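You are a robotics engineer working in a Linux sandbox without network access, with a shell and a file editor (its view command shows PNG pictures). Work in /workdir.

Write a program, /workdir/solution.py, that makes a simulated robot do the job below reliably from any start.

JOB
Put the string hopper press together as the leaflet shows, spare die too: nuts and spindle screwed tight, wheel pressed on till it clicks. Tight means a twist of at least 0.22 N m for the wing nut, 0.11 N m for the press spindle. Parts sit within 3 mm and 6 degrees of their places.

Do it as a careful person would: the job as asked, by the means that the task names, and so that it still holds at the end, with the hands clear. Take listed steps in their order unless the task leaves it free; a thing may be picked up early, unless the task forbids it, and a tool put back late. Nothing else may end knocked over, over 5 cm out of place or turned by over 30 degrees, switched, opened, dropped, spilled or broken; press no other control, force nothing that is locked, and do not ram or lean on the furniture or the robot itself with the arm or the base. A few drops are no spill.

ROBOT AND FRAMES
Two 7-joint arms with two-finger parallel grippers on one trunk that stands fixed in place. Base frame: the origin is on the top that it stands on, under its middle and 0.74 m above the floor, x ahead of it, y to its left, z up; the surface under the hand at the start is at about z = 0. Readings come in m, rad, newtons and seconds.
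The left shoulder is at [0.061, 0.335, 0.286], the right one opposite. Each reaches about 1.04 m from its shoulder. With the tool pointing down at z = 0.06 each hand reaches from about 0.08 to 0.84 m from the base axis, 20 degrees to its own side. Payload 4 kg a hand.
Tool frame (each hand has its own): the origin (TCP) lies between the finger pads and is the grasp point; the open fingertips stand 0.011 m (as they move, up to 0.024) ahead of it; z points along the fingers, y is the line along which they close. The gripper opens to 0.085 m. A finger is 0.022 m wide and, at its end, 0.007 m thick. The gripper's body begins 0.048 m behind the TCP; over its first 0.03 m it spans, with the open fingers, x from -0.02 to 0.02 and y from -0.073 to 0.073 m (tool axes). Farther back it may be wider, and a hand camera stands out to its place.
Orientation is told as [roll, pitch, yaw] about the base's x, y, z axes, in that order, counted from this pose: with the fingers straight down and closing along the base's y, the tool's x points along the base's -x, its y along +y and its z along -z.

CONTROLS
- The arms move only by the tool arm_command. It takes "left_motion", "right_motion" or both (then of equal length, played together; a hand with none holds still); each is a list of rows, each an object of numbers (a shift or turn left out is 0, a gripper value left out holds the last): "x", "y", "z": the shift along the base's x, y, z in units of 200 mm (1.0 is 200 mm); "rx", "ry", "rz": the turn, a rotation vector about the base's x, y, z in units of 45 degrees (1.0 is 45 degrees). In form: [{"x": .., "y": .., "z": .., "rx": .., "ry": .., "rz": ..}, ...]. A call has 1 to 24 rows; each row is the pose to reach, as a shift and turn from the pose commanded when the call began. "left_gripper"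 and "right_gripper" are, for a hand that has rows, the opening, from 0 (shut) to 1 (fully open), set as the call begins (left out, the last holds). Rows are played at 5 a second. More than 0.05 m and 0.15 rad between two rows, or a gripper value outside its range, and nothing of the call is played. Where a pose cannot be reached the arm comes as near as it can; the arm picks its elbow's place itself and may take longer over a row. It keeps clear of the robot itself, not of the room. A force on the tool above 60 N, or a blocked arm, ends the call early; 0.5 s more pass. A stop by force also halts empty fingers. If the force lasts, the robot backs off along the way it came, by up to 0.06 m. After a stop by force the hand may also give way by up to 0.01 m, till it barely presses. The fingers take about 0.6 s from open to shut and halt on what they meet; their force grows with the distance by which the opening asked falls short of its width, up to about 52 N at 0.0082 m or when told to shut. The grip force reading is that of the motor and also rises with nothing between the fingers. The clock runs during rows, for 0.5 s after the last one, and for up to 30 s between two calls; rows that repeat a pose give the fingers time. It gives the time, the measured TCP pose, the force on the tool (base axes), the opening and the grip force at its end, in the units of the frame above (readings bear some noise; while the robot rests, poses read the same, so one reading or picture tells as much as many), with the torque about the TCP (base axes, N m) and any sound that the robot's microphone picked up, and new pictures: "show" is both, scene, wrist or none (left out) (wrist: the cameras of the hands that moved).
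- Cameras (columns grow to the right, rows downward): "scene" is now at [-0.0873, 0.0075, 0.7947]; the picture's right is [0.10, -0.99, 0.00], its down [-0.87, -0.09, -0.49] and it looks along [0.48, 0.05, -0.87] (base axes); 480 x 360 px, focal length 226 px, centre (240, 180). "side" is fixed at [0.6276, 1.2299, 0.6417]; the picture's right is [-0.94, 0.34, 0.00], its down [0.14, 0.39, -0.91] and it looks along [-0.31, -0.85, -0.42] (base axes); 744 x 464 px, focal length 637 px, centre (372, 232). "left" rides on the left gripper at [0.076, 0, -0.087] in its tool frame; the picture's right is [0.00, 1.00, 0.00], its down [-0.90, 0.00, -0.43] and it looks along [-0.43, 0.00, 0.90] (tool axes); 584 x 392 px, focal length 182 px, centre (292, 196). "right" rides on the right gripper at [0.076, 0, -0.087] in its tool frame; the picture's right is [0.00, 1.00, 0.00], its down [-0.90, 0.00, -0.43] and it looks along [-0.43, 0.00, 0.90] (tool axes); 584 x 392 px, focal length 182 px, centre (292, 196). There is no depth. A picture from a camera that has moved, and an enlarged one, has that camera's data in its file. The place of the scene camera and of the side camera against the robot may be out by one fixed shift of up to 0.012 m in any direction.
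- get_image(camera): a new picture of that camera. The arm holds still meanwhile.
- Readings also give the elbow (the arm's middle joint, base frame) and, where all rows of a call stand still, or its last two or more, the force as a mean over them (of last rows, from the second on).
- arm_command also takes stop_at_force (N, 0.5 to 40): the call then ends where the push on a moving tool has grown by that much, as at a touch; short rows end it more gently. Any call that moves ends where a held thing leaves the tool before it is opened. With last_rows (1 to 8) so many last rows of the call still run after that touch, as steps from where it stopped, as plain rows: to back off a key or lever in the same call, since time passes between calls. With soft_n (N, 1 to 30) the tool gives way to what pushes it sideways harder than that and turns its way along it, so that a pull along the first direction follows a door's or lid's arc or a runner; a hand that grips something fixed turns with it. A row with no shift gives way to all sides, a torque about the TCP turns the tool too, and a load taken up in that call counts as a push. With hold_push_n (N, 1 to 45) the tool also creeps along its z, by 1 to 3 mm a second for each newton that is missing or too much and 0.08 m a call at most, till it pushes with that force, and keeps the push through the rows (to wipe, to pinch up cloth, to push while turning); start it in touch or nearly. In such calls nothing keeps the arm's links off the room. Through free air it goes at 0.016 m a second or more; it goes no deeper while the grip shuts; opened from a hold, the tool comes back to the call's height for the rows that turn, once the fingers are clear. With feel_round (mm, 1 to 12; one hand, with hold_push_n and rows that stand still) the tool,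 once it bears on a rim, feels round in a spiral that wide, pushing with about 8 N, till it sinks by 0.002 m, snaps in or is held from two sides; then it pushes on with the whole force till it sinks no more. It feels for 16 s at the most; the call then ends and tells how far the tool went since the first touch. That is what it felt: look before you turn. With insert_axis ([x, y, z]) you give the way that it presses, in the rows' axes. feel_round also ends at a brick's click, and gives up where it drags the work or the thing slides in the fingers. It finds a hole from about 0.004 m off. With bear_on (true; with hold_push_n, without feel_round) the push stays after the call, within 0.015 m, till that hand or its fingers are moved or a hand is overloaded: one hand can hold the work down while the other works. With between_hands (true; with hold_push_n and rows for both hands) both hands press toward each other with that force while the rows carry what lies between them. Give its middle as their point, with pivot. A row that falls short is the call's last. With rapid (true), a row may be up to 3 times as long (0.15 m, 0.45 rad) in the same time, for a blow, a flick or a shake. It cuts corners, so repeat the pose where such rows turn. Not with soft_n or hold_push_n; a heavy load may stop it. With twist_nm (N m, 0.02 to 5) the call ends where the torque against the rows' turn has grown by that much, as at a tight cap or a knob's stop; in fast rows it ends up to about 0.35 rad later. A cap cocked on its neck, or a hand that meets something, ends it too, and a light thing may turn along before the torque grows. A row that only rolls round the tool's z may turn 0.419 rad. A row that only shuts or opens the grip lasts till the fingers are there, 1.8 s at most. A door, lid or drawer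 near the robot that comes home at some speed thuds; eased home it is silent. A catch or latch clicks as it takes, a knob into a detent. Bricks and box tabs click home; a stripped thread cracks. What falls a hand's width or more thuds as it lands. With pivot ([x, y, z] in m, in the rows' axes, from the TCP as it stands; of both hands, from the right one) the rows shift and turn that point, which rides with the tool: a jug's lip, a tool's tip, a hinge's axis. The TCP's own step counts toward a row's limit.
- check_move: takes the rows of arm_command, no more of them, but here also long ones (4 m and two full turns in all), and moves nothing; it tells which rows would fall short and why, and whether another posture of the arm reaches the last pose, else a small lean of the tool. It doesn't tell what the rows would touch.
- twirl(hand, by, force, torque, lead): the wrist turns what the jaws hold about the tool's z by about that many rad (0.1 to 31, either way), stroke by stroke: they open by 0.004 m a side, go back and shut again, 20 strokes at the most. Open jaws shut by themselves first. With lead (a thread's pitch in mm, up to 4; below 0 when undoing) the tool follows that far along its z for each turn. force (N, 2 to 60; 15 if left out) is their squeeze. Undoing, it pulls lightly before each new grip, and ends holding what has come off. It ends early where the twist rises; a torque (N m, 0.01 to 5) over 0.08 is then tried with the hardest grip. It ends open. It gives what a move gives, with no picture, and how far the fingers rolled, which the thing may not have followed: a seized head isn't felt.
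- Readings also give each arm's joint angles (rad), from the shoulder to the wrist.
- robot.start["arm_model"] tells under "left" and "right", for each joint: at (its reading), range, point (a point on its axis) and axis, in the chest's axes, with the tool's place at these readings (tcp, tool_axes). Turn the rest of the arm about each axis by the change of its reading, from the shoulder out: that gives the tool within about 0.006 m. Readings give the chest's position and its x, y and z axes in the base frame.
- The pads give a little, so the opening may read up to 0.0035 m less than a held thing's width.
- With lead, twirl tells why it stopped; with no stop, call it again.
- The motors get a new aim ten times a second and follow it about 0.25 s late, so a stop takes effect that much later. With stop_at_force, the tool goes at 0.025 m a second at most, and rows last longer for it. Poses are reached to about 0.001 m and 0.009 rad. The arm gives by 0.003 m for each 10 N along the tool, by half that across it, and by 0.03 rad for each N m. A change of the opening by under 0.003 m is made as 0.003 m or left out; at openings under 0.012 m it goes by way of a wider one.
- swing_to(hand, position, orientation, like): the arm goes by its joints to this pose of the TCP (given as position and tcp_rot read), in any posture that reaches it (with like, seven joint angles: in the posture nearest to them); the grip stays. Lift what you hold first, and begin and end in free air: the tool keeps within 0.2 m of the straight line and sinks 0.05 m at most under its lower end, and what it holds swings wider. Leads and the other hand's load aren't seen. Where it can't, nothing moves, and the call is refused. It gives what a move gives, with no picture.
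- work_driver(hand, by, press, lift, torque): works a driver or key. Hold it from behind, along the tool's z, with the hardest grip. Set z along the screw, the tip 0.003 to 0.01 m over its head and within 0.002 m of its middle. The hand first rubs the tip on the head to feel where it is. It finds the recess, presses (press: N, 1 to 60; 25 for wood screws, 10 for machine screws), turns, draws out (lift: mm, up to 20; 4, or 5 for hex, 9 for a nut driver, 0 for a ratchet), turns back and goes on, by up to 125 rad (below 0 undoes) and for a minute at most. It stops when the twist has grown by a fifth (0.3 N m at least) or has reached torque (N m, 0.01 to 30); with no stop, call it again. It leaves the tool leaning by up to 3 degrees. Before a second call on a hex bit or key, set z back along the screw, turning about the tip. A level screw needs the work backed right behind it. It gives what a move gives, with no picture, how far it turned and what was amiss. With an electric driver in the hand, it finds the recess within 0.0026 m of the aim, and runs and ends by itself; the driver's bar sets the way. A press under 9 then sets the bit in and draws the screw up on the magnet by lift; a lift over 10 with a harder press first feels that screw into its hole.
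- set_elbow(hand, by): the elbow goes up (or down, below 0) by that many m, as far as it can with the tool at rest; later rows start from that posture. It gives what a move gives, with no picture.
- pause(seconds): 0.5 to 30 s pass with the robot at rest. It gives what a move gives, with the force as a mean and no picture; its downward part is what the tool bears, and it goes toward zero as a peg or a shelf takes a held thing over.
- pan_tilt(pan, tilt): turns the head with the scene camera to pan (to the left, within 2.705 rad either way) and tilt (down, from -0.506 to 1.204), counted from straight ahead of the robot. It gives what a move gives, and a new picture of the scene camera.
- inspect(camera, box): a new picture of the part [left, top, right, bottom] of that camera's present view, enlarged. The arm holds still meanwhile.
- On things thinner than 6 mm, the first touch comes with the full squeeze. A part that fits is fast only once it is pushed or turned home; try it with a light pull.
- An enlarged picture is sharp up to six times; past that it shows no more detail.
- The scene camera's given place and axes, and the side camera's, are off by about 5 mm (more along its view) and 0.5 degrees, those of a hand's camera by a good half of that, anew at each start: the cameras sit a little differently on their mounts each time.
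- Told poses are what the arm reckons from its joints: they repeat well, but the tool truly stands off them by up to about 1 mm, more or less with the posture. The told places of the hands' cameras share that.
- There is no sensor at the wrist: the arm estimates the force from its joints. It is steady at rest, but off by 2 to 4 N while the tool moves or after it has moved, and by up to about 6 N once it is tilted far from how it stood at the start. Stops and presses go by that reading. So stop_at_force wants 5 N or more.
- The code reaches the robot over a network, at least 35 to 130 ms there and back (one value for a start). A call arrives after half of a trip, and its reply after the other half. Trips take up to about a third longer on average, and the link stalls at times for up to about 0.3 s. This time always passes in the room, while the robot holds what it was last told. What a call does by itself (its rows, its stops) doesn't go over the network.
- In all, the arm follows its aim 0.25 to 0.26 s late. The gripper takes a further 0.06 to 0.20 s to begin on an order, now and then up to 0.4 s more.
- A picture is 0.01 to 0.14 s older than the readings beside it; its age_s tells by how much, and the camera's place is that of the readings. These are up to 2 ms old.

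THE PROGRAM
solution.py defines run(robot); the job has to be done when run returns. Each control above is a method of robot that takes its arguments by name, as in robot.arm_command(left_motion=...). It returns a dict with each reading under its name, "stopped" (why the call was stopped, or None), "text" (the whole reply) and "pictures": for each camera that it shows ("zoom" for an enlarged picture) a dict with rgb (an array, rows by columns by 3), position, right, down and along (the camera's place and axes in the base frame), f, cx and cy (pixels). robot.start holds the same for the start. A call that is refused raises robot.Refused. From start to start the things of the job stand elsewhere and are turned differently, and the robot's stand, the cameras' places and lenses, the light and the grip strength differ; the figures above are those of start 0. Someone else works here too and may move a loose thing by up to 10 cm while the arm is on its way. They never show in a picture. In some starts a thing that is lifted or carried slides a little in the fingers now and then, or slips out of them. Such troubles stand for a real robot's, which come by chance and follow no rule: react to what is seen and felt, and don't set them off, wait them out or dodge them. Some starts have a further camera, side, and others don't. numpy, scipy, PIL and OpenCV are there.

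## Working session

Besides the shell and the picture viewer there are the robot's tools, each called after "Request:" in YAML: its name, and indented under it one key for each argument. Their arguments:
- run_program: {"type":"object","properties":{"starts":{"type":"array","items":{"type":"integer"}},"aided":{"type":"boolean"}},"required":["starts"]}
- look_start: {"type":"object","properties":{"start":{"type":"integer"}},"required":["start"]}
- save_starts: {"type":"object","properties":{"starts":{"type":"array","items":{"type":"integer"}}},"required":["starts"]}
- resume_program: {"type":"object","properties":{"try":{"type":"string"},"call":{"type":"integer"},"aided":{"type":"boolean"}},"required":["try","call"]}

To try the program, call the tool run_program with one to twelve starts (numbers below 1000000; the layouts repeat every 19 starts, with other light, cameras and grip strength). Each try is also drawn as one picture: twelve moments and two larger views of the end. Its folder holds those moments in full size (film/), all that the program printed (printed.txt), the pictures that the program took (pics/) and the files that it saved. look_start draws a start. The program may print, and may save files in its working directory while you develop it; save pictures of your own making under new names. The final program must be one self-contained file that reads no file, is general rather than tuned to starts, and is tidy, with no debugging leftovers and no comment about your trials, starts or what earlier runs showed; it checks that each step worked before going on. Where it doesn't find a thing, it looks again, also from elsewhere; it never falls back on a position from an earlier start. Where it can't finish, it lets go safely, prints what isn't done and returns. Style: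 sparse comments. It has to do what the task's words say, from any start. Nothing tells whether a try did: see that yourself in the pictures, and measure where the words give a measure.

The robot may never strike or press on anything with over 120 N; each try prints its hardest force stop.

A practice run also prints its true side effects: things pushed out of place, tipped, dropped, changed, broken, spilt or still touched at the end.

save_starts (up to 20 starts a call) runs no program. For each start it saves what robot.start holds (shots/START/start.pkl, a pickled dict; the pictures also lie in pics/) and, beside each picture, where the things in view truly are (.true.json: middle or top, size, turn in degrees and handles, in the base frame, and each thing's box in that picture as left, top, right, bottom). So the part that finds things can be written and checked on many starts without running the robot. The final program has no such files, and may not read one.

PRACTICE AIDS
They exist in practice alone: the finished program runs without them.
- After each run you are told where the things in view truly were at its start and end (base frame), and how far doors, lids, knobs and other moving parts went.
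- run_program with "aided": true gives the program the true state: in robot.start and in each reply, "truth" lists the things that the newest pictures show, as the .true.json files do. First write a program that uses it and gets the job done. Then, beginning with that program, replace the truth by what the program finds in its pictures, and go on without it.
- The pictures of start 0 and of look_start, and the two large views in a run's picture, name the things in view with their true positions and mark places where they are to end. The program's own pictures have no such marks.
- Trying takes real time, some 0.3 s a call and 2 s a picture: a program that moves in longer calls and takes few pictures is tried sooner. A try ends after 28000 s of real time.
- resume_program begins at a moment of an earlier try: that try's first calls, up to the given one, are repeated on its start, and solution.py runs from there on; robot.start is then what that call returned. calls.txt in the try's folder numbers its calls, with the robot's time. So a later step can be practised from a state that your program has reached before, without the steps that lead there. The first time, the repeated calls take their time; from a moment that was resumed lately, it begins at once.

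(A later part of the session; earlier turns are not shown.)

View /workdir/runs/002_start1/pics/000_side.png

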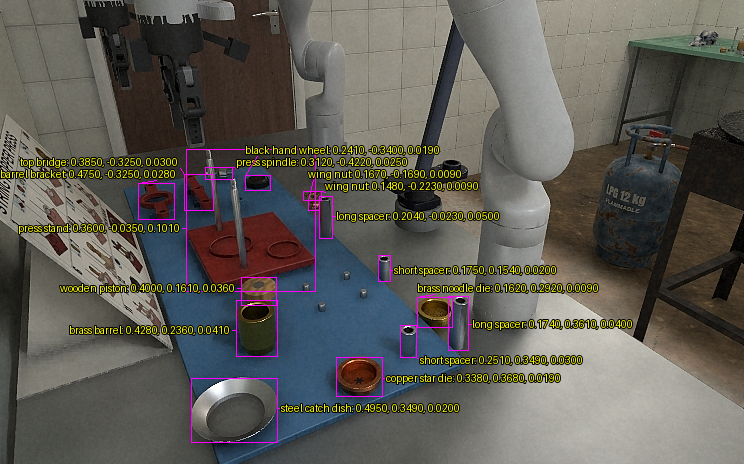

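```bash
cd /workdir; python3 - <<'E'
import json,glob,pickle
for s in range(19):
    T={}
    for c in ['scene','side','left','right']:
        try: d=json.load(open(f'shots/{s}/pics/000_{c}.true.json'))
        except: continue
        for t in d['things']:
            T[(t['name'],tuple(t['centre']))]=t
    d=pickle.load(open(f'shots/{s}/start.pkl','rb'))
    print('START',s,d['left_position'],d['right_position'],d['chest position'],d['head pan, tilt'],list(d['pictures']),d['pictures']['scene']['position'],d['pictures']['scene']['f'],d['pictures']['left']['f'])
    for k in sorted(T): 
        t=T[k]; print('   %-18s'%t['name'],t['centre'],t['size'],t['yaw'],t['tilt'],t['foot_top_z'],{a:b for a,b in t.items() if a not in ('name','centre','size','yaw','tilt','foot_top_z','box')} or '')
E
```

```text
START 0 [0.4407, 0.1317, 0.262] [0.3787, -0.2608, 0.3657] [-0.0001, 0.0, 0.2859] [0.103, 1.065] ['scene', 'right', 'left', 'side'] [-0.0873  0.0075  0.7947] 225.5 182.5
   barrel bracket     [0.425, -0.275, 0.028] [0.186, 0.072, 0.012] -90.0 0 [0.022, 0.034] 
   black hand wheel   [0.122, -0.213, 0.015] [0.058, 0.058, 0.018] 163.0 13 [-0.002, 0.032] 
   brass barrel       [0.56, 0.32, 0.025] [0.051, 0.051, 0.062] -92.0 90 [-0.011, 0.061] 
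   brass noodle die   [0.169, 0.406, 0.019] [0.059, 0.059, 0.018] 12.0 0 [0.01, 0.028] 
   copper star die    [0.307, 0.408, 0.019] [0.059, 0.059, 0.018] -132.0 0 [0.01, 0.028] 
   long spacer        [0.088, -0.067, 0.01] [0.022, 0.022, 0.08] -91.0 90 [-0.004, 0.025] 
   long spacer        [0.18, 0.269, 0.05] [0.022, 0.022, 0.08] 3.0 0 [0.01, 0.09] 
   press spindle      [0.167, 0.012, 0.025] [0.03, 0.03, 0.064] 21.0 90 [0.01, 0.04] 
   press stand        [0.31, 0.015, 0.101] [0.22, 0.18, 0.182] -90.0 0 [0.01, 0.192] 
   short spacer       [0.098, 0.084, 0.01] [0.022, 0.022, 0.04] 82.0 90 [-0.004, 0.025] 
   short spacer       [0.235, 0.442, 0.03] [0.022, 0.022, 0.04] -13.0 0 [0.01, 0.05] 
   steel catch dish   [0.464, 0.447, 0.02] [0.1, 0.098, 0.02] -99.0 0 [0.01, 0.03] 
   top bridge         [0.335, -0.275, 0.03] [0.186, 0.03, 0.016] -90.0 0 [0.022, 0.038] 
   wing nut           [0.215, -0.369, 0.019] [0.042, 0.018, 0.023] -102.0 90 [0.01, 0.028] 
   wing nut           [0.233, -0.131, 0.019] [0.042, 0.018, 0.023] -81.0 90 [0.01, 0.028] 
   wooden piston      [0.331, 0.22, 0.036] [0.051, 0.051, 0.052] 171.0 0 [0.01, 0.062] 
START 1 [0.452, 0.085, 0.2912] [0.4867, -0.3751, 0.2796] [-0.0001, -0.0, 0.2858] [-0.052, 1.051] ['scene', 'right', 'left', 'side'] [-0.0859 -0.0039  0.7957] 248.5 182.5
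   barrel bracket     [0.475, -0.325, 0.028] [0.186, 0.072, 0.012] -90.0 0 [0.022, 0.034] 
   black hand wheel   [0.241, -0.34, 0.019] [0.058, 0.058, 0.018] -52.0 0 [0.01, 0.028] 
   brass barrel       [0.428, 0.236, 0.041] [0.051, 0.051, 0.062] 112.0 0 [0.01, 0.072] 
   brass noodle die   [0.162, 0.292, 0.009] [0.059, 0.059, 0.018] -87.0 0 [0.0, 0.018] 
   copper star die    [0.338, 0.368, 0.019] [0.059, 0.059, 0.018] 146.0 0 [0.01, 0.028] 
   long spacer        [0.174, 0.361, 0.04] [0.022, 0.022, 0.08] -146.0 0 [0.0, 0.08] 
   long spacer        [0.204, -0.023, 0.05] [0.022, 0.022, 0.08] -154.0 0 [0.01, 0.09] 
   press spindle      [0.312, -0.422, 0.025] [0.03, 0.03, 0.064] -23.0 90 [0.01, 0.04] 
   press stand        [0.36, -0.035, 0.101] [0.22, 0.18, 0.182] -90.0 0 [0.01, 0.192] 
   short spacer       [0.175, 0.154, 0.02] [0.022, 0.022, 0.04] -145.0 0 [0.0, 0.04] 
   short spacer       [0.251, 0.349, 0.03] [0.022, 0.022, 0.04] -160.0 0 [0.01, 0.05] 
   steel catch dish   [0.495, 0.349, 0.02] [0.1, 0.098, 0.02] 100.0 0 [0.01, 0.03] 
   top bridge         [0.385, -0.325, 0.03] [0.186, 0.03, 0.016] -90.0 0 [0.022, 0.038] 
   wing nut           [0.148, -0.223, 0.009] [0.042, 0.018, 0.023] -19.0 90 [0.0, 0.018] 
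   wing nut           [0.167, -0.169, 0.009] [0.042, 0.018, 0.023] 60.0 90 [0.0, 0.018] 
   wooden piston      [0.4, 0.161, 0.036] [0.051, 0.051, 0.052] 89.0 0 [0.01, 0.062] 
START 2 [0.3661, 0.0859, 0.3406] [0.4549, -0.2978, 0.3354] [0.0002, 0.0002, 0.2857] [0.086, 1.056] ['scene', 'right', 'left', 'side'] [-0.0866  0.0063  0.7952] 208.8 182.5
   barrel bracket     [0.475, -0.325, 0.028] [0.186, 0.072, 0.012] -90.0 0 [0.022, 0.034] 
   black hand wheel   [0.182, -0.148, 0.017] [0.058, 0.058, 0.018] 71.0 18 [-0.003, 0.037] 
   brass barrel       [0.485, 0.239, 0.041] [0.051, 0.051, 0.062] -64.0 0 [0.01, 0.072] 
   brass noodle die   [0.147, 0.097, 0.009] [0.059, 0.059, 0.018] -171.0 0 [0.0, 0.018] 
   copper star die    [0.355, 0.326, 0.019] [0.059, 0.059, 0.018] 69.0 0 [0.01, 0.028] 
   long spacer        [0.216, 0.286, 0.05] [0.022, 0.022, 0.08] 62.0 0 [0.01, 0.09] 
   long spacer        [0.223, 0.328, 0.05] [0.022, 0.022, 0.08] -178.0 0 [0.01, 0.09] 
   press spindle      [0.304, -0.286, 0.025] [0.03, 0.03, 0.064] 5.0 90 [0.007, 0.042] 
   press stand        [0.36, -0.035, 0.101] [0.22, 0.18, 0.182] -90.0 0 [0.01, 0.192] 
   short spacer       [0.233, -0.029, 0.03] [0.022, 0.022, 0.04] 53.0 0 [0.01, 0.05] 
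   short spacer       [0.269, 0.329, 0.03] [0.022, 0.022, 0.04] 72.0 0 [0.01, 0.05] 
   steel catch dish   [0.533, 0.375, 0.02] [0.1, 0.098, 0.02] 56.0 18 [-0.011, 0.051] 
   top bridge         [0.385, -0.325, 0.03] [0.186, 0.03, 0.016] -90.0 0 [0.022, 0.038] 
   wing nut           [0.235, -0.258, 0.019] [0.042, 0.018, 0.023] -23.0 90 [0.003, 0.034] 
   wing nut           [0.321, -0.39, 0.019] [0.042, 0.018, 0.023] 31.0 90 [0.003, 0.034] 
   wooden piston      [0.395, 0.137, 0.036] [0.051, 0.051, 0.052] -117.0 0 [0.01, 0.062] 
START 3 [0.4244, 0.1758, 0.3207] [0.4354, -0.1482, 0.361] [-0.0001, 0.0, 0.286] [0.199, 1.112] ['scene', 'right', 'left', 'side'] [-0.0921  0.0137  0.7913] 181.2 182.5
   barrel bracket     [0.475, -0.225, 0.028] [0.186, 0.072, 0.012] -90.0 0 [0.022, 0.034] 
   black hand wheel   [0.316, -0.282, 0.019] [0.058, 0.058, 0.018] -132.0 0 [0.01, 0.028] 
   brass barrel       [0.492, 0.308, 0.041] [0.051, 0.051, 0.062] 101.0 0 [0.01, 0.072] 
   brass noodle die   [0.16, 0.381, 0.009] [0.059, 0.059, 0.018] -40.0 0 [0.0, 0.018] 
   copper star die    [0.367, 0.358, 0.019] [0.059, 0.059, 0.018] -147.0 0 [0.01, 0.028] 
   long spacer        [0.149, 0.088, 0.01] [0.022, 0.022, 0.08] 91.0 90 [-0.004, 0.025] 
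   long spacer        [0.195, 0.156, 0.05] [0.022, 0.022, 0.08] -121.0 0 [0.01, 0.09] 
   press spindle      [0.168, -0.225, 0.015] [0.03, 0.03, 0.064] 90.0 90 [-0.003, 0.032] 
   press stand        [0.395, 0.031, 0.101] [0.22, 0.18, 0.182] 103.0 0 [0.01, 0.192] 
   short spacer       [0.245, 0.145, 0.03] [0.022, 0.022, 0.04] 73.0 0 [0.01, 0.05] 
   short spacer       [0.291, 0.198, 0.03] [0.022, 0.022, 0.04] 167.0 0 [0.01, 0.05] 
   steel catch dish   [0.448, 0.471, 0.02] [0.1, 0.098, 0.02] 103.0 0 [0.01, 0.03] 
   top bridge         [0.385, -0.225, 0.03] [0.186, 0.03, 0.016] -90.0 0 [0.022, 0.038] 
   wing nut           [0.184, 0.003, 0.009] [0.042, 0.018, 0.023] 49.0 85 [-0.008, 0.026] 
   wing nut           [0.224, -0.298, 0.019] [0.042, 0.018, 0.023] -1.0 90 [0.01, 0.028] 
   wooden piston      [0.387, 0.235, 0.036] [0.051, 0.051, 0.052] -78.0 0 [0.01, 0.062] 
START 4 [0.4519, 0.3033, 0.2603] [0.3654, -0.0893, 0.3611] [-0.0002, -0.0, 0.2857] [0.141, 1.005] ['scene', 'right', 'left', 'side'] [-0.0831  0.011   0.7991] 237.0 182.5
   barrel bracket     [0.475, -0.225, 0.028] [0.186, 0.072, 0.012] -90.0 0 [0.022, 0.034] 
   black hand wheel   [0.231, -0.296, 0.019] [0.058, 0.058, 0.018] 116.0 0 [0.01, 0.028] 
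   brass barrel       [0.465, 0.325, 0.041] [0.051, 0.051, 0.062] -90.0 0 [0.01, 0.072] 
   brass noodle die   [0.234, 0.432, 0.019] [0.059, 0.059, 0.018] -15.0 0 [0.01, 0.028] 
   copper star die    [0.366, 0.427, 0.019] [0.059, 0.059, 0.018] 89.0 0 [0.01, 0.028] 
   long spacer        [0.161, 0.387, 0.04] [0.022, 0.022, 0.08] -134.0 0 [0.0, 0.08] 
   long spacer        [0.227, 0.347, 0.05] [0.022, 0.022, 0.08] 54.0 0 [0.01, 0.09] 
   press spindle      [0.24, -0.005, 0.025] [0.03, 0.03, 0.064] 62.0 90 [0.01, 0.04] 
   press stand        [0.389, 0.047, 0.101] [0.22, 0.18, 0.182] 75.0 0 [0.01, 0.192] 
   short spacer       [0.226, 0.184, 0.03] [0.022, 0.022, 0.04] -69.0 0 [0.01, 0.05] 
   short spacer       [0.289, 0.36, 0.03] [0.022, 0.022, 0.04] 40.0 0 [0.01, 0.05] 
   steel catch dish   [0.516, 0.469, 0.02] [0.1, 0.098, 0.02] 176.0 0 [0.01, 0.03] 
   top bridge         [0.385, -0.225, 0.03] [0.186, 0.03, 0.016] -90.0 0 [0.022, 0.038] 
   wing nut           [0.193, 0.125, 0.019] [0.042, 0.018, 0.023] -166.0 90 [0.01, 0.028] 
   wing nut           [0.201, -0.171, 0.019] [0.042, 0.018, 0.023] 95.0 90 [0.01, 0.028] 
   wooden piston      [0.386, 0.253, 0.036] [0.051, 0.051, 0.052] -116.0 0 [0.01, 0.062] 
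START 5 [0.4219, 0.1826, 0.3102] [0.4433, -0.1221, 0.2687] [-0.0, 0.0001, 0.2858] [0.068, 1.18] ['scene', 'right', 'left', 'side'] [-0.0968  0.0043  0.7868] 210.7 182.5
   barrel bracket     [0.425, -0.225, 0.028] [0.186, 0.072, 0.012] -90.0 0 [0.022, 0.034] 
   black hand wheel   [0.192, -0.241, 0.019] [0.058, 0.058, 0.018] -62.0 0 [0.01, 0.028] 
   brass barrel       [0.332, 0.315, 0.041] [0.051, 0.051, 0.062] -79.0 0 [0.01, 0.072] 
   brass noodle die   [0.157, 0.392, 0.019] [0.059, 0.059, 0.018] -16.0 0 [0.01, 0.028] 
   copper star die    [0.419, 0.331, 0.019] [0.059, 0.059, 0.018] -173.0 0 [0.01, 0.028] 
   long spacer        [0.162, 0.009, 0.05] [0.022, 0.022, 0.08] 148.0 0 [0.01, 0.09] 
   long spacer        [0.177, 0.19, 0.05] [0.022, 0.022, 0.08] 45.0 0 [0.01, 0.09] 
   press spindle      [0.095, -0.139, 0.015] [0.03, 0.03, 0.064] 24.0 90 [0.0, 0.03] 
   press stand        [0.322, 0.027, 0.101] [0.22, 0.18, 0.182] 94.0 0 [0.01, 0.192] 
   short spacer       [0.097, 0.451, 0.01] [0.022, 0.022, 0.04] -83.0 90 [-0.004, 0.025] 
   short spacer       [0.117, 0.252, 0.02] [0.022, 0.022, 0.04] -131.0 0 [0.0, 0.04] 
   steel catch dish   [0.411, 0.518, 0.017] [0.1, 0.098, 0.02] 31.0 13 [-0.008, 0.043] 
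   top bridge         [0.335, -0.225, 0.03] [0.186, 0.03, 0.016] -90.0 0 [0.022, 0.038] 
   wing nut           [0.112, 0.081, 0.009] [0.042, 0.018, 0.023] 19.0 90 [0.0, 0.018] 
   wing nut           [0.197, 0.072, 0.019] [0.042, 0.018, 0.023] 94.0 90 [0.01, 0.028] 
   wooden piston      [0.401, 0.222, 0.036] [0.051, 0.051, 0.052] -157.0 0 [0.01, 0.062] 
START 6 [0.4122, 0.2046, 0.3275] [0.4366, -0.1443, 0.3523] [0.0001, 0.0, 0.2858] [0.262, 1.002] ['scene', 'right', 'left', 'side'] [-0.0847  0.0201  0.7993] 241.3 182.5
   barrel bracket     [0.47, -0.219, 0.028] [0.186, 0.072, 0.012] -90.0 0 [0.022, 0.034] 
   black hand wheel   [0.234, -0.275, 0.019] [0.058, 0.058, 0.018] 116.0 0 [0.01, 0.028] 
   brass barrel       [0.511, 0.329, 0.041] [0.051, 0.051, 0.062] 143.0 0 [0.01, 0.072] 
   brass noodle die   [0.218, 0.453, 0.019] [0.059, 0.059, 0.018] 85.0 0 [0.01, 0.028] 
   copper star die    [0.328, 0.52, 0.016] [0.059, 0.059, 0.018] 64.0 19 [-0.005, 0.037] 
   long spacer        [0.267, 0.249, 0.05] [0.022, 0.022, 0.08] 148.0 0 [0.01, 0.09] 
   long spacer        [0.314, 0.402, 0.05] [0.022, 0.022, 0.08] 170.0 0 [0.01, 0.09] 
   press spindle      [0.149, 0.046, 0.015] [0.03, 0.03, 0.064] 94.0 90 [0.0, 0.03] 
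   press stand        [0.356, 0.071, 0.101] [0.22, 0.18, 0.182] -90.0 0 [0.01, 0.192] 
   short spacer       [0.2, 0.135, 0.03] [0.022, 0.022, 0.04] -29.0 0 [0.01, 0.05] 
   short spacer       [0.268, 0.336, 0.03] [0.022, 0.022, 0.04] -132.0 0 [0.01, 0.05] 
   steel catch dish   [0.504, 0.516, 0.019] [0.1, 0.098, 0.02] -106.0 16 [-0.008, 0.046] 
   top bridge         [0.38, -0.219, 0.03] [0.186, 0.03, 0.016] -90.0 0 [0.022, 0.038] 
   wing nut           [0.207, 0.06, 0.019] [0.042, 0.018, 0.023] 110.0 90 [0.01, 0.028] 
   wing nut           [0.255, -0.119, 0.019] [0.042, 0.018, 0.023] -56.0 90 [0.01, 0.028] 
   wooden piston      [0.4, 0.237, 0.036] [0.051, 0.051, 0.052] -76.0 0 [0.01, 0.062] 
START 7 [0.3936, 0.2378, 0.2944] [0.4408, -0.1293, 0.34] [-0.0001, -0.0001, 0.2858] [0.133, 1.129] ['scene', 'right', 'left', 'side'] [-0.0929  0.0089  0.7901] 233.9 182.5
   barrel bracket     [0.475, -0.225, 0.028] [0.186, 0.072, 0.012] -90.0 0 [0.022, 0.034] 
   black hand wheel   [0.151, -0.186, 0.009] [0.058, 0.058, 0.018] 58.0 0 [0.0, 0.018] 
   brass barrel       [0.488, 0.412, 0.041] [0.051, 0.051, 0.062] -115.0 0 [0.01, 0.072] 
   brass noodle die   [0.18, 0.234, 0.016] [0.059, 0.059, 0.018] 107.0 18 [-0.004, 0.036] 
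   copper star die    [0.35, 0.381, 0.019] [0.059, 0.059, 0.018] 8.0 0 [0.01, 0.028] 
   long spacer        [0.174, 0.397, 0.04] [0.022, 0.022, 0.08] 5.0 0 [0.0, 0.08] 
   long spacer        [0.288, 0.214, 0.05] [0.022, 0.022, 0.08] -166.0 0 [0.01, 0.09] 
   press spindle      [0.306, -0.3, 0.025] [0.03, 0.03, 0.064] 29.0 90 [0.01, 0.04] 
   press stand        [0.371, 0.045, 0.101] [0.22, 0.18, 0.182] 19.0 0 [0.01, 0.192] 
   short spacer       [0.196, 0.057, 0.03] [0.022, 0.022, 0.04] 16.0 0 [0.01, 0.05] 
   short spacer       [0.197, 0.116, 0.03] [0.022, 0.022, 0.04] -72.0 0 [0.01, 0.05] 
   steel catch dish   [0.361, 0.504, 0.02] [0.1, 0.098, 0.02] 77.0 0 [0.01, 0.03] 
   top bridge         [0.385, -0.225, 0.03] [0.186, 0.03, 0.016] -90.0 0 [0.022, 0.038] 
   wing nut           [0.182, -0.103, 0.009] [0.042, 0.018, 0.023] 7.0 88 [-0.007, 0.025] 
   wing nut           [0.267, -0.238, 0.019] [0.042, 0.018, 0.023] -147.0 90 [0.01, 0.028] 
   wooden piston      [0.379, 0.256, 0.036] [0.051, 0.051, 0.052] 30.0 0 [0.01, 0.062] 
START 8 [0.488, 0.3937, 0.3385] [0.3752, -0.0281, 0.347] [0.0, -0.0002, 0.2858] [0.332, 1.037] ['scene', 'right', 'left', 'side'] [-0.0888  0.0245  0.7967] 248.7 182.5
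   barrel bracket     [0.475, -0.175, 0.028] [0.186, 0.072, 0.012] -90.0 0 [0.022, 0.034] 
   black hand wheel   [0.27, -0.165, 0.019] [0.058, 0.058, 0.018] -13.0 0 [0.01, 0.028] 
   brass barrel       [0.366, 0.397, 0.041] [0.051, 0.051, 0.062] -129.0 0 [0.01, 0.072] 
   brass noodle die   [0.204, 0.469, 0.019] [0.059, 0.059, 0.018] -153.0 0 [0.01, 0.028] 
   copper star die    [0.334, 0.529, 0.019] [0.059, 0.059, 0.018] 119.0 0 [0.01, 0.028] 
   long spacer        [0.172, 0.339, 0.04] [0.022, 0.022, 0.08] -162.0 0 [0.0, 0.08] 
   long spacer        [0.175, 0.282, 0.04] [0.022, 0.022, 0.08] -144.0 0 [0.0, 0.08] 
   press spindle      [0.217, 0.063, 0.025] [0.03, 0.03, 0.064] -128.0 90 [0.01, 0.04] 
   press stand        [0.374, 0.121, 0.101] [0.22, 0.18, 0.182] -1.0 0 [0.01, 0.192] 
   short spacer       [0.241, 0.387, 0.03] [0.022, 0.022, 0.04] 40.0 0 [0.01, 0.05] 
   short spacer       [0.292, 0.389, 0.03] [0.022, 0.022, 0.04] 13.0 0 [0.01, 0.05] 
   steel catch dish   [0.517, 0.546, 0.02] [0.1, 0.098, 0.02] -152.0 0 [0.01, 0.03] 
   top bridge         [0.385, -0.175, 0.03] [0.186, 0.03, 0.016] -90.0 0 [0.022, 0.038] 
   wing nut           [0.155, -0.176, 0.009] [0.042, 0.018, 0.023] 12.0 90 [0.0, 0.018] 
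   wing nut           [0.229, -0.039, 0.019] [0.042, 0.018, 0.023] 83.0 90 [0.01, 0.028] 
   wooden piston      [0.396, 0.298, 0.036] [0.051, 0.051, 0.052] -84.0 0 [0.01, 0.062] 
START 9 [0.43, 0.1625, 0.3243] [0.4651, -0.2805, 0.2902] [-0.0, 0.0002, 0.2858] [0.099, 1.154] ['scene', 'right', 'left', 'side'] [-0.0947  0.0065  0.7884] 191.7 182.5
   barrel bracket     [0.423, -0.268, 0.028] [0.186, 0.072, 0.012] -90.0 0 [0.022, 0.034] 
   black hand wheel   [0.251, -0.224, 0.019] [0.058, 0.058, 0.018] 71.0 0 [0.01, 0.028] 
   brass barrel       [0.376, 0.302, 0.041] [0.051, 0.051, 0.062] -90.0 0 [0.01, 0.072] 
   brass noodle die   [0.16, 0.303, 0.019] [0.059, 0.059, 0.018] -136.0 0 [0.01, 0.028] 
   copper star die    [0.29, 0.356, 0.019] [0.059, 0.059, 0.018] -90.0 0 [0.01, 0.028] 
   long spacer        [0.167, 0.402, 0.05] [0.022, 0.022, 0.08] -150.0 0 [0.01, 0.09] 
   long spacer        [0.211, 0.178, 0.05] [0.022, 0.022, 0.08] 163.0 0 [0.01, 0.09] 
   press spindle      [0.151, 0.09, 0.025] [0.03, 0.03, 0.064] 112.0 90 [0.01, 0.04] 
< truncated 46 characters >.22, 0.18, 0.182] -95.0 0 [0.01, 0.192] 
   short spacer       [0.092, 0.215, 0.02] [0.022, 0.022, 0.04] 81.0 0 [0.0, 0.04] 
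   short spacer       [0.25, 0.454, 0.03] [0.022, 0.022, 0.04] 12.0 0 [0.01, 0.05] 
   steel catch dish   [0.484, 0.438, 0.018] [0.1, 0.098, 0.02] -93.0 14 [-0.005, 0.041] 
   top bridge         [0.333, -0.269, 0.03] [0.186, 0.03, 0.016] -90.0 0 [0.022, 0.038] 
   wing nut           [0.092, -0.112, 0.009] [0.042, 0.018, 0.023] 53.0 90 [0.0, 0.018] 
   wing nut           [0.148, -0.335, 0.019] [0.042, 0.018, 0.023] -156.0 90 [0.01, 0.028] 
   wooden piston      [0.335, 0.193, 0.036] [0.051, 0.051, 0.052] 8.0 0 [0.01, 0.062] 
START 10 [0.3954, 0.2347, 0.3636] [0.4362, -0.1463, 0.2966] [0.0001, 0.0, 0.2859] [0.009, 1.201] ['scene', 'right', 'left', 'side'] [-9.850e-02  5.000e-04  7.855e-01] 203.3 182.5
   barrel bracket     [0.475, -0.225, 0.028] [0.186, 0.072, 0.012] -90.0 0 [0.022, 0.034] 
   black hand wheel   [0.156, -0.248, 0.009] [0.058, 0.058, 0.018] 65.0 0 [0.0, 0.018] 
   brass barrel       [0.393, 0.328, 0.041] [0.051, 0.051, 0.062] 89.0 0 [0.01, 0.072] 
   brass noodle die   [0.284, 0.493, 0.019] [0.059, 0.059, 0.018] -85.0 0 [0.01, 0.028] 
   copper star die    [0.345, 0.4, 0.019] [0.059, 0.059, 0.018] -90.0 0 [0.01, 0.028] 
   long spacer        [0.169, 0.094, 0.04] [0.022, 0.022, 0.08] -63.0 0 [0.0, 0.08] 
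   long spacer        [0.266, 0.247, 0.05] [0.022, 0.022, 0.08] 134.0 0 [0.01, 0.09] 
   press spindle      [0.22, -0.022, 0.025] [0.03, 0.03, 0.064] 156.0 90 [0.01, 0.04] 
   press stand        [0.36, 0.065, 0.101] [0.22, 0.18, 0.182] -90.0 0 [0.01, 0.192] 
   short spacer       [0.155, 0.435, 0.01] [0.022, 0.022, 0.04] -91.0 90 [-0.004, 0.025] 
   short spacer       [0.163, 0.04, 0.01] [0.022, 0.022, 0.04] 98.0 90 [-0.004, 0.025] 
   steel catch dish   [0.512, 0.493, 0.02] [0.1, 0.098, 0.02] -169.0 0 [0.01, 0.03] 
   top bridge         [0.385, -0.225, 0.03] [0.186, 0.03, 0.016] -90.0 0 [0.022, 0.038] 
   wing nut           [0.208, -0.122, 0.019] [0.042, 0.018, 0.023] -113.0 90 [0.01, 0.028] 
   wing nut           [0.234, -0.251, 0.019] [0.042, 0.018, 0.023] -166.0 90 [0.01, 0.028] 
   wooden piston      [0.484, 0.234, 0.036] [0.051, 0.051, 0.052] -46.0 0 [0.01, 0.062] 
START 11 [0.4573, 0.0489, 0.3678] [0.3795, -0.3891, 0.3089] [0.0001, 0.0001, 0.2857] [-0.065, 0.991] ['scene', 'right', 'left', 'side'] [-0.0816 -0.0052  0.8001] 249.2 182.5
   barrel bracket     [0.475, -0.425, 0.028] [0.186, 0.072, 0.012] -90.0 0 [0.022, 0.034] 
   black hand wheel   [0.176, -0.322, 0.016] [0.058, 0.058, 0.018] -103.0 14 [-0.002, 0.033] 
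   brass barrel       [0.36, 0.382, 0.025] [0.051, 0.051, 0.062] 0.0 90 [-0.011, 0.061] 
   brass noodle die   [0.173, 0.167, 0.015] [0.059, 0.059, 0.018] -145.0 15 [-0.004, 0.034] 
   copper star die    [0.386, 0.179, 0.019] [0.059, 0.059, 0.018] 177.0 0 [0.01, 0.028] 
   long spacer        [0.202, -0.174, 0.05] [0.022, 0.022, 0.08] -37.0 0 [0.01, 0.09] 
   long spacer        [0.291, 0.299, 0.05] [0.022, 0.022, 0.08] 11.0 0 [0.01, 0.09] 
   press spindle      [0.214, -0.467, 0.025] [0.03, 0.03, 0.064] -176.0 90 [0.01, 0.04] 
   press stand        [0.392, -0.194, 0.101] [0.22, 0.18, 0.182] -13.0 0 [0.01, 0.192] 
   short spacer       [0.157, -0.015, 0.02] [0.022, 0.022, 0.04] -36.0 0 [0.0, 0.04] 
   short spacer       [0.253, 0.139, 0.03] [0.022, 0.022, 0.04] -131.0 0 [0.01, 0.05] 
   steel catch dish   [0.505, 0.167, 0.02] [0.1, 0.098, 0.02] 163.0 0 [0.01, 0.03] 
   top bridge         [0.385, -0.425, 0.03] [0.186, 0.03, 0.016] -90.0 0 [0.022, 0.038] 
   wing nut           [0.148, -0.232, 0.009] [0.042, 0.018, 0.023] -157.0 90 [0.0, 0.018] 
   wing nut           [0.257, -0.411, 0.019] [0.042, 0.018, 0.023] 11.0 90 [0.01, 0.028] 
   wooden piston      [0.442, 0.053, 0.036] [0.051, 0.051, 0.052] 47.0 0 [0.01, 0.062] 
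START 12 [0.3681, 0.0781, 0.3408] [0.4791, -0.2561, 0.3426] [-0.0001, 0.0, 0.2859] [0.023, 1.07] ['scene', 'right', 'left', 'side'] [-0.0874  0.0017  0.7942] 188.8 182.5
   barrel bracket     [0.475, -0.325, 0.028] [0.186, 0.072, 0.012] -90.0 0 [0.022, 0.034] 
   black hand wheel   [0.161, -0.156, 0.009] [0.058, 0.058, 0.018] -125.0 0 [0.0, 0.018] 
   brass barrel       [0.484, 0.252, 0.041] [0.051, 0.051, 0.062] 108.0 0 [0.01, 0.072] 
   brass noodle die   [0.232, 0.383, 0.019] [0.059, 0.059, 0.018] 47.0 0 [0.01, 0.028] 
   copper star die    [0.371, 0.247, 0.019] [0.059, 0.059, 0.018] 78.0 0 [0.01, 0.028] 
   long spacer        [0.179, 0.086, 0.04] [0.022, 0.022, 0.08] -125.0 0 [0.0, 0.08] 
   long spacer        [0.234, -0.08, 0.05] [0.022, 0.022, 0.08] -52.0 0 [0.01, 0.09] 
   press spindle      [0.306, -0.341, 0.025] [0.03, 0.03, 0.064] 76.0 90 [0.01, 0.04] 
   press stand        [0.36, -0.035, 0.101] [0.22, 0.18, 0.182] -90.0 0 [0.01, 0.192] 
   short spacer       [0.207, 0.246, 0.03] [0.022, 0.022, 0.04] -170.0 0 [0.01, 0.05] 
   short spacer       [0.223, -0.002, 0.03] [0.022, 0.022, 0.04] 138.0 0 [0.01, 0.05] 
   steel catch dish   [0.375, 0.42, 0.017] [0.1, 0.098, 0.02] -144.0 13 [-0.008, 0.042] 
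   top bridge         [0.385, -0.325, 0.03] [0.186, 0.03, 0.016] -90.0 0 [0.022, 0.038] 
   wing nut           [0.15, 0.034, 0.009] [0.042, 0.018, 0.023] -178.0 90 [0.0, 0.018] 
   wing nut           [0.233, -0.169, 0.019] [0.042, 0.018, 0.023] 71.0 90 [0.01, 0.028] 
   wooden piston      [0.438, 0.148, 0.036] [0.051, 0.051, 0.052] 35.0 0 [0.01, 0.062] 
START 13 [0.3902, 0.2432, 0.3479] [0.3664, -0.0874, 0.3632] [-0.0, -0.0, 0.2858] [0.274, 1.061] ['scene', 'right', 'left', 'side'] [-0.0895  0.0199  0.7948] 212.0 182.5
   barrel bracket     [0.475, -0.225, 0.028] [0.186, 0.072, 0.012] -90.0 0 [0.022, 0.034] 
   black hand wheel   [0.171, -0.142, 0.015] [0.058, 0.058, 0.018] 21.0 13 [-0.002, 0.032] 
   brass barrel       [0.465, 0.325, 0.041] [0.051, 0.051, 0.062] -90.0 0 [0.01, 0.072] 
   brass noodle die   [0.156, 0.402, 0.009] [0.059, 0.059, 0.018] -123.0 0 [0.0, 0.018] 
   copper star die    [0.378, 0.388, 0.019] [0.059, 0.059, 0.018] 151.0 0 [0.01, 0.028] 
   long spacer        [0.146, 0.062, 0.04] [0.022, 0.022, 0.08] 173.0 0 [0.0, 0.08] 
   long spacer        [0.287, 0.288, 0.05] [0.022, 0.022, 0.08] -173.0 0 [0.01, 0.09] 
   press spindle      [0.25, -0.259, 0.025] [0.03, 0.03, 0.064] 33.0 90 [0.01, 0.04] 
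   press stand        [0.319, 0.067, 0.101] [0.22, 0.18, 0.182] -159.0 0 [0.01, 0.192] 
   short spacer       [0.172, 0.312, 0.02] [0.022, 0.022, 0.04] 90.0 0 [0.0, 0.04] 
   short spacer       [0.258, 0.214, 0.03] [0.022, 0.022, 0.04] 178.0 0 [0.01, 0.05] 
   steel catch dish   [0.536, 0.436, 0.019] [0.1, 0.098, 0.02] 177.0 16 [-0.005, 0.043] 
   top bridge         [0.385, -0.225, 0.03] [0.186, 0.03, 0.016] -90.0 0 [0.022, 0.038] 
   wing nut           [0.242, -0.21, 0.019] [0.042, 0.018, 0.023] 18.0 90 [0.01, 0.028] 
   wing nut           [0.29, -0.094, 0.019] [0.042, 0.018, 0.023] 56.0 90 [0.01, 0.028] 
   wooden piston      [0.376, 0.258, 0.036] [0.051, 0.051, 0.052] 122.0 0 [0.01, 0.062] 
START 14 [0.4466, 0.1093, 0.2863] [0.3625, -0.2824, 0.3393] [0.0002, 0.0001, 0.2857] [0.038, 1.056] ['scene', 'right', 'left', 'side'] [-0.0863  0.0028  0.7952] 213.3 182.5
   barrel bracket     [0.475, -0.325, 0.028] [0.186, 0.072, 0.012] -90.0 0 [0.022, 0.034] 
   black hand wheel   [0.258, -0.404, 0.019] [0.058, 0.058, 0.018] -159.0 0 [0.01, 0.028] 
   brass barrel       [0.465, 0.225, 0.041] [0.051, 0.051, 0.062] -90.0 0 [0.01, 0.072] 
   brass noodle die   [0.17, 0.314, 0.015] [0.059, 0.059, 0.018] 164.0 14 [-0.003, 0.032] 
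   copper star die    [0.33, 0.409, 0.018] [0.059, 0.059, 0.018] -63.0 24 [-0.006, 0.042] 
   long spacer        [0.221, -0.095, 0.05] [0.022, 0.022, 0.08] -32.0 0 [0.01, 0.09] 
   long spacer        [0.246, 0.297, 0.05] [0.022, 0.022, 0.08] 160.0 0 [0.01, 0.09] 
   press spindle      [0.186, -0.125, 0.015] [0.03, 0.03, 0.064] 97.0 90 [-0.003, 0.032] 
   press stand        [0.36, -0.035, 0.101] [0.22, 0.18, 0.182] -90.0 0 [0.01, 0.192] 
   short spacer       [0.152, 0.035, 0.01] [0.022, 0.022, 0.04] 85.0 90 [-0.004, 0.025] 
   short spacer       [0.246, -0.207, 0.03] [0.022, 0.022, 0.04] -4.0 0 [0.01, 0.05] 
   steel catch dish   [0.467, 0.385, 0.02] [0.1, 0.098, 0.02] 67.0 0 [0.01, 0.03] 
   top bridge         [0.385, -0.325, 0.03] [0.186, 0.03, 0.016] -90.0 0 [0.022, 0.038] 
   wing nut           [0.196, -0.212, 0.019] [0.042, 0.018, 0.023] 180.0 90 [0.01, 0.028] 
   wing nut           [0.282, -0.28, 0.019] [0.042, 0.018, 0.023] 30.0 90 [0.01, 0.028] 
   wooden piston      [0.353, 0.183, 0.036] [0.051, 0.051, 0.052] 105.0 0 [0.01, 0.062] 
START 15 [0.4508, 0.0913, 0.3082] [0.4462, -0.3116, 0.2787] [0.0001, 0.0003, 0.286] [-0.063, 0.937] ['scene', 'right', 'left', 'side'] [-0.0775 -0.0052  0.8046] 189.4 182.5
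   barrel bracket     [0.475, -0.375, 0.028] [0.186, 0.072, 0.012] -90.0 0 [0.022, 0.034] 
   black hand wheel   [0.259, -0.316, 0.019] [0.058, 0.058, 0.018] -93.0 0 [0.01, 0.028] 
   brass barrel       [0.42, 0.173, 0.041] [0.051, 0.051, 0.062] 17.0 0 [0.01, 0.072] 
   brass noodle die   [0.209, 0.065, 0.019] [0.059, 0.059, 0.018] 10.0 0 [0.01, 0.028] 
   copper star die    [0.513, 0.263, 0.019] [0.059, 0.059, 0.018] 110.0 0 [0.01, 0.028] 
   long spacer        [0.267, 0.201, 0.05] [0.022, 0.022, 0.08] 140.0 0 [0.01, 0.09] 
   long spacer        [0.285, 0.116, 0.05] [0.022, 0.022, 0.08] -172.0 0 [0.01, 0.09] 
   press spindle      [0.23, -0.032, 0.025] [0.03, 0.03, 0.064] -36.0 90 [0.01, 0.04] 
   press stand        [0.36, -0.085, 0.101] [0.22, 0.18, 0.182] -90.0 0 [0.01, 0.192] 
   short spacer       [0.145, -0.003, 0.02] [0.022, 0.022, 0.04] 154.0 0 [0.0, 0.04] 
   short spacer       [0.173, 0.254, 0.02] [0.022, 0.022, 0.04] -173.0 0 [0.0, 0.04] 
   steel catch dish   [0.335, 0.366, 0.018] [0.1, 0.098, 0.02] 65.0 14 [-0.008, 0.044] 
   top bridge         [0.385, -0.375, 0.03] [0.186, 0.03, 0.016] -90.0 0 [0.022, 0.038] 
   wing nut           [0.171, -0.312, 0.009] [0.042, 0.018, 0.023] -55.0 90 [-0.007, 0.024] 
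   wing nut           [0.199, -0.189, 0.019] [0.042, 0.018, 0.023] 14.0 90 [0.01, 0.028] 
   wooden piston      [0.451, 0.07, 0.036] [0.051, 0.051, 0.052] 87.0 0 [0.01, 0.062] 
START 16 [0.3979, 0.2298, 0.3397] [0.3616, -0.1039, 0.3559] [0.0002, 0.0001, 0.2858] [0.138, 1.082] ['scene', 'right', 'left', 'side'] [-0.089   0.0098  0.7934] 192.9 182.5
   barrel bracket     [0.475, -0.225, 0.028] [0.186, 0.072, 0.012] -90.0 0 [0.022, 0.034] 
   black hand wheel   [0.144, -0.107, 0.009] [0.058, 0.058, 0.018] -53.0 0 [0.0, 0.018] 
   brass barrel       [0.382, 0.328, 0.041] [0.051, 0.051, 0.062] 96.0 0 [0.01, 0.072] 
   brass noodle die   [0.206, 0.486, 0.019] [0.059, 0.059, 0.018] 20.0 0 [0.01, 0.028] 
   copper star die    [0.512, 0.52, 0.015] [0.059, 0.059, 0.018] 102.0 15 [-0.003, 0.033] 
   long spacer        [0.155, 0.345, 0.04] [0.022, 0.022, 0.08] -45.0 0 [0.0, 0.08] 
   long spacer        [0.301, 0.345, 0.05] [0.022, 0.022, 0.08] 83.0 0 [0.01, 0.09] 
   press spindle      [0.277, -0.278, 0.025] [0.03, 0.03, 0.064] 34.0 90 [0.01, 0.04] 
   press stand        [0.375, 0.062, 0.101] [0.22, 0.18, 0.182] 93.0 0 [0.01, 0.192] 
   short spacer       [0.193, 0.392, 0.03] [0.022, 0.022, 0.04] 98.0 0 [0.01, 0.05] 
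   short spacer       [0.239, 0.027, 0.03] [0.022, 0.022, 0.04] -127.0 0 [0.01, 0.05] 
   steel catch dish   [0.542, 0.373, 0.018] [0.1, 0.098, 0.02] 125.0 14 [-0.009, 0.044] 
   top bridge         [0.385, -0.225, 0.03] [0.186, 0.03, 0.016] -90.0 0 [0.022, 0.038] 
   wing nut           [0.14, 0.006, 0.009] [0.042, 0.018, 0.023] -86.0 90 [0.0, 0.018] 
   wing nut           [0.273, -0.328, 0.019] [0.042, 0.018, 0.023] 172.0 90 [0.01, 0.028] 
   wooden piston      [0.339, 0.237, 0.036] [0.051, 0.051, 0.052] -111.0 0 [0.01, 0.062] 
START 17 [0.4222, 0.1806, 0.2917] [0.4903, -0.2348, 0.2734] [0.0001, -0.0001, 0.2859] [0.243, 1.077] ['scene', 'right', 'left', 'side'] [-0.0901  0.0173  0.7938] 195.2 182.5
   barrel bracket     [0.475, -0.225, 0.028] [0.186, 0.072, 0.012] -90.0 0 [0.022, 0.034] 
   black hand wheel   [0.26, -0.235, 0.019] [0.058, 0.058, 0.018] 135.0 0 [0.01, 0.028] 
   brass barrel       [0.375, 0.493, 0.041] [0.051, 0.051, 0.062] -33.0 0 [0.01, 0.072] 
   brass noodle die   [0.231, 0.478, 0.019] [0.059, 0.059, 0.018] -162.0 0 [0.01, 0.028] 
   copper star die    [0.352, 0.348, 0.019] [0.059, 0.059, 0.018] 47.0 0 [0.01, 0.028] 
   long spacer        [0.146, 0.203, 0.04] [0.022, 0.022, 0.08] -135.0 0 [0.0, 0.08] 
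   long spacer        [0.286, 0.212, 0.05] [0.022, 0.022, 0.08] -2.0 0 [0.01, 0.09] 
   press spindle      [0.238, -0.061, 0.025] [0.03, 0.03, 0.064] -10.0 90 [0.01, 0.04] 
   press stand        [0.358, 0.065, 0.101] [0.22, 0.18, 0.182] -180.0 0 [0.01, 0.192] 
   short spacer       [0.215, 0.399, 0.03] [0.022, 0.022, 0.04] 82.0 0 [0.01, 0.05] 
   short spacer       [0.311, 0.493, 0.03] [0.022, 0.022, 0.04] 90.0 0 [0.01, 0.05] 
   steel catch dish   [0.51, 0.431, 0.02] [0.1, 0.098, 0.02] 117.0 0 [0.01, 0.03] 
   top bridge         [0.385, -0.225, 0.03] [0.186, 0.03, 0.016] -90.0 0 [0.022, 0.038] 
   wing nut           [0.161, -0.255, 0.009] [0.042, 0.018, 0.023] -6.0 90 [0.0, 0.018] 
   wing nut           [0.166, -0.132, 0.009] [0.042, 0.018, 0.023] -148.0 90 [0.0, 0.018] 
   wooden piston      [0.397, 0.225, 0.036] [0.051, 0.051, 0.052] -5.0 0 [0.01, 0.062] 
START 18 [0.4556, 0.064, 0.3677] [0.432, -0.3294, 0.3098] [0.0001, -0.0001, 0.2858] [-0.012, 1.127] ['scene', 'right', 'left', 'side'] [-0.0922 -0.0009  0.7902] 198.8 182.5
   barrel bracket     [0.425, -0.275, 0.028] [0.186, 0.072, 0.012] -90.0 0 [0.022, 0.034] 
   black hand wheel   [0.27, -0.225, 0.019] [0.058, 0.058, 0.018] -16.0 0 [0.01, 0.028] 
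   brass barrel       [0.446, 0.274, 0.041] [0.051, 0.051, 0.062] -5.0 0 [0.01, 0.072] 
   brass noodle die   [0.162, 0.357, 0.019] [0.059, 0.059, 0.018] 118.0 0 [0.01, 0.028] 
   copper star die    [0.285, 0.328, 0.019] [0.059, 0.059, 0.018] 27.0 0 [0.01, 0.028] 
   long spacer        [0.117, 0.225, 0.04] [0.022, 0.022, 0.08] -45.0 0 [0.0, 0.08] 
   long spacer        [0.124, -0.01, 0.04] [0.022, 0.022, 0.08] -97.0 0 [0.0, 0.08] 
   press spindle      [0.125, -0.192, 0.015] [0.03, 0.03, 0.064] -35.0 90 [0.0, 0.03] 
   press stand        [0.282, -0.046, 0.101] [0.22, 0.18, 0.182] 173.0 0 [0.01, 0.192] 
   short spacer       [0.167, 0.113, 0.03] [0.022, 0.022, 0.04] 158.0 0 [0.01, 0.05] 
   short spacer       [0.254, 0.231, 0.03] [0.022, 0.022, 0.04] -92.0 0 [0.01, 0.05] 
   steel catch dish   [0.415, 0.375, 0.02] [0.1, 0.098, 0.02] 11.0 0 [0.01, 0.03] 
   top bridge         [0.335, -0.275, 0.03] [0.186, 0.03, 0.016] -90.0 0 [0.022, 0.038] 
   wing nut           [0.147, -0.287, 0.019] [0.042, 0.018, 0.023] -107.0 90 [0.01, 0.028] 
   wing nut           [0.189, -0.204, 0.019] [0.042, 0.018, 0.023] -27.0 90 [0.01, 0.028] 
   wooden piston      [0.402, 0.178, 0.036] [0.051, 0.051, 0.052] 167.0 0 [0.01, 0.062] 
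```

```bash
cd /workdir; cat > solution.py <<'E'
import numpy as np
from PIL import Image
def run(robot):
    s=robot.start
    def go(h,p):
        r=robot.pause(seconds=0.5)
        d=(np.array(p)-np.array(r[h+'_position']))
        n=int(np.ceil(np.linalg.norm(d)/0.04))
        rows=[dict(zip('xyz',(d*(i+1)/n/0.2).tolist())) for i in range(n)]
        r=robot.arm_command(**{h+'_motion':rows})
        print(r['text'])
    go('left',[0.35,0.55,0.35])
    go('right',[0.35,-0.55,0.35])
    r=robot.pan_tilt(pan=0.0,tilt=0.85)
    print(r['text'])
    p=r['pictures']['scene']
    for i,b in enumerate([[170,110,330,230],[180,130,260,190],[240,130,320,190],[180,170,260,230],[240,170,320,230]]):
        r=robot.inspect(camera='scene',box=b)
        print(r['text'], {k:(v if k!='rgb' else v.shape) for k,v in r['pictures']['zoom'].items()})
E
```

```text
(no output)
```

Request:
run_program:
  starts: [0]

```text
start 0: the program ran to its end; ended at 11 s after 10 calls; force stops 0; side effects: none; picture: runs/003_start0/film.png
truly, at the start (base frame, m): press stand middle [0.31, 0.015, 0.101], turned -90.0 degrees; steel catch dish middle [0.464, 0.447, 0.02], turned -99.0 degrees; short spacer middle [0.098, 0.084, 0.01], turned 82.0 degrees; long spacer middle [0.18, 0.269, 0.05], turned 3.0 degrees; short spacer middle [0.235, 0.442, 0.03], turned -13.0 degrees; long spacer middle [0.088, -0.067, 0.01], turned -91.0 degrees; barrel bracket middle [0.425, -0.275, 0.028], turned -90.0 degrees; brass noodle die middle [0.169, 0.406, 0.019], turned 12.0 degrees; copper star die middle [0.307, 0.408, 0.019], turned -132.0 degrees; brass barrel middle [0.56, 0.32, 0.025], turned -92.0 degrees; wooden piston middle [0.331, 0.22, 0.036], turned 171.0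 degrees; top bridge middle [0.335, -0.275, 0.03], turned -90.0 degrees; wing nut middle [0.215, -0.369, 0.019], turned -102.0 degrees; wing nut middle [0.233, -0.131, 0.019], turned -81.0 degrees; press spindle middle [0.167, 0.012, 0.025], turned 21.0 degrees; black hand wheel middle [0.122, -0.213, 0.015], turned 163.0 degrees
truly, at the end (base frame, m): press stand middle [0.31, 0.015, 0.101], turned -90.0 degrees; steel catch dish middle [0.464, 0.447, 0.02], turned -99.0 degrees; short spacer middle [0.098, 0.084, 0.01], turned 82.0 degrees; long spacer middle [0.18, 0.269, 0.05], turned 3.0 degrees; short spacer middle [0.235, 0.442, 0.03], turned -13.0 degrees; long spacer middle [0.088, -0.067, 0.01], turned -91.0 degrees; barrel bracket middle [0.425, -0.275, 0.028], turned -90.0 degrees; brass noodle die middle [0.169, 0.406, 0.019], turned 12.0 degrees; copper star die middle [0.307, 0.408, 0.019], turned -132.0 degrees; brass barrel middle [0.56, 0.32, 0.025], turned -92.0 degrees; wooden piston middle [0.331, 0.22, 0.036], turned 171.0 degrees; top bridge middle [0.335, -0.275, 0.03], turned -90.0 degrees; wing nut middle [0.215, -0.369, 0.019], turned -102.0 degrees; wing nut middle [0.233, -0.131, 0.019], turned -81.0 degrees; press spindle middle [0.167, 0.012, 0.025], turned 21.0 degrees; black hand wheel middle [0.122, -0.213, 0.015], turned 163.0 degrees
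001, 0.0, 0.2859]
chest axes: [[1.0, 0.0, 0.0], [0.0, 1.0, 0.0], [0.0, 0.0, 1.0]]
head pan, tilt: [0.103, 1.065]
time_s: 10.3
left_position: [0.35, 0.5494, 0.3502]
left_tcp_rot: [0.0, 0.0, 0.0]
left_force: [0.0, 0.1, 0.8]
left_ft_torque: [-0.05, 0.02, -0.03]
left_opening: 0.0853
left_finger_force: 0.1
left_joint angles: [-1.602, 0.653, -1.721, 1.559, 0.648, 1.672, 3.061]
left_elbow: [0.039, 0.58, 0.6241]
right_position: [0.3503, -0.5494, 0.3496]
right_tcp_rot: [0.005, 0.0, -0.002]
right_force: [-0.1, 0.7, -0.6]
right_ft_torque: [-0.14, 0.03, -0.03]
right_opening: 0.0853
right_finger_force: 0.0
right_joint angles: [1.576, -0.885, 1.121, 1.609, 0.82, 1.887, 2.806]
right_elbow: [0.0711, -0.6519, 0.5569]
chest position: [-0.0001, 0.0, 0.2859]
chest axes: [[1.0, 0.0, 0.0], [0.0, 1.0, 0.0], [0.0, 0.0, 1.0]]
head pan, tilt: [0.0, 0.848]
3.00 times; it has an f, cx and cy of its own {'position': array([-7.150e-02, -1.000e-04,  8.121e-01]), 'right': array([-2.e-04, -1.e+00,  0.e+00]), 'down': array([-7.507e-01,  1.000e-04, -6.607e-01]), 'along': array([ 6.607e-01, -1.000e-04, -7.507e-01]), 'f': 676.4, 'cx': 210.0, 'cy': 210.0, 'age_s': 0.023, 'rgb': (360, 480, 3)}
6.00 times; it has an f, cx and cy of its own {'position': array([-7.150e-02, -1.000e-04,  8.121e-01]), 'right': array([-2.e-04, -1.e+00,  0.e+00]), 'down': array([-7.506e-01,  2.000e-04, -6.607e-01]), 'along': array([ 6.607e-01, -1.000e-04, -7.506e-01]), 'f': 1352.7, 'cx': 360.0, 'cy': 300.0, 'age_s': 0.039, 'rgb': (360, 480, 3)}
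6.00 times; it has an f, cx and cy of its own {'position': array([-7.150e-02, -1.000e-04,  8.121e-01]), 'right': array([-2.e-04, -1.e+00,  0.e+00]), 'down': array([-7.506e-01,  2.000e-04, -6.607e-01]), 'along': array([ 6.607e-01, -1.000e-04, -7.506e-01]), 'f': 1352.7, 'cx': 0.0, 'cy': 300.0, 'age_s': 0.033, 'rgb': (360, 480, 3)}
6.00 times; it has an f, cx and cy of its own {'position': array([-7.150e-02, -1.000e-04,  8.121e-01]), 'right': array([-2.e-04, -1.e+00,  0.e+00]), 'down': array([-7.506e-01,  2.000e-04, -6.607e-01]), 'along': array([ 6.607e-01, -1.000e-04, -7.506e-01]), 'f': 1352.7, 'cx': 360.0, 'cy': 60.0, 'age_s': 0.016, 'rgb': (360, 480, 3)}
6.00 times; it has an f, cx and cy of its own {'position': array([-7.150e-02, -1.000e-04,  8.121e-01]), 'right': array([-2.e-04, -1.e+00,  0.e+00]), 'down': array([-7.506e-01,  2.000e-04, -6.607e-01]), 'along': array([ 6.607e-01, -1.000e-04, -7.506e-01]), 'f': 1352.7, 'cx': 0.0, 'cy': 60.0, 'age_s': 0.033, 'rgb': (360, 480, 3)}
```

```bash
cd /workdir; ls -R runs/003_start0; cat runs/003_start0/calls.txt
```

```text
runs/003_start0:
calls.txt
film
film.png
pics
printed.txt
solution.py

runs/003_start0/film:
00_0s.png
01_0s.png
02_5s.png
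03_5s.png
04_5s.png
05_5s.png
06_10s.png
07_10s.png
08_10s.png
09_10s.png
10_11s.png
11_11s.png

runs/003_start0/pics:
000_left.json
000_left.png
000_right.json
000_right.png
000_scene.json
000_scene.png
000_side.json
000_side.png
006_scene.json
006_scene.png
007_zoom.json
007_zoom.png
008_zoom.json
008_zoom.png
009_zoom.json
009_zoom.png
010_zoom.json
010_zoom.png
011_zoom.json
011_zoom.png
1 1.1 s pause
2 5.2 s arm_command
3 6.2 s pause
4 9.1 s arm_command
5 10.3 s pan_tilt
6 10.4 s inspect
7 10.4 s inspect
8 10.5 s inspect
9 10.5 s inspect
10 10.6 s inspect
```

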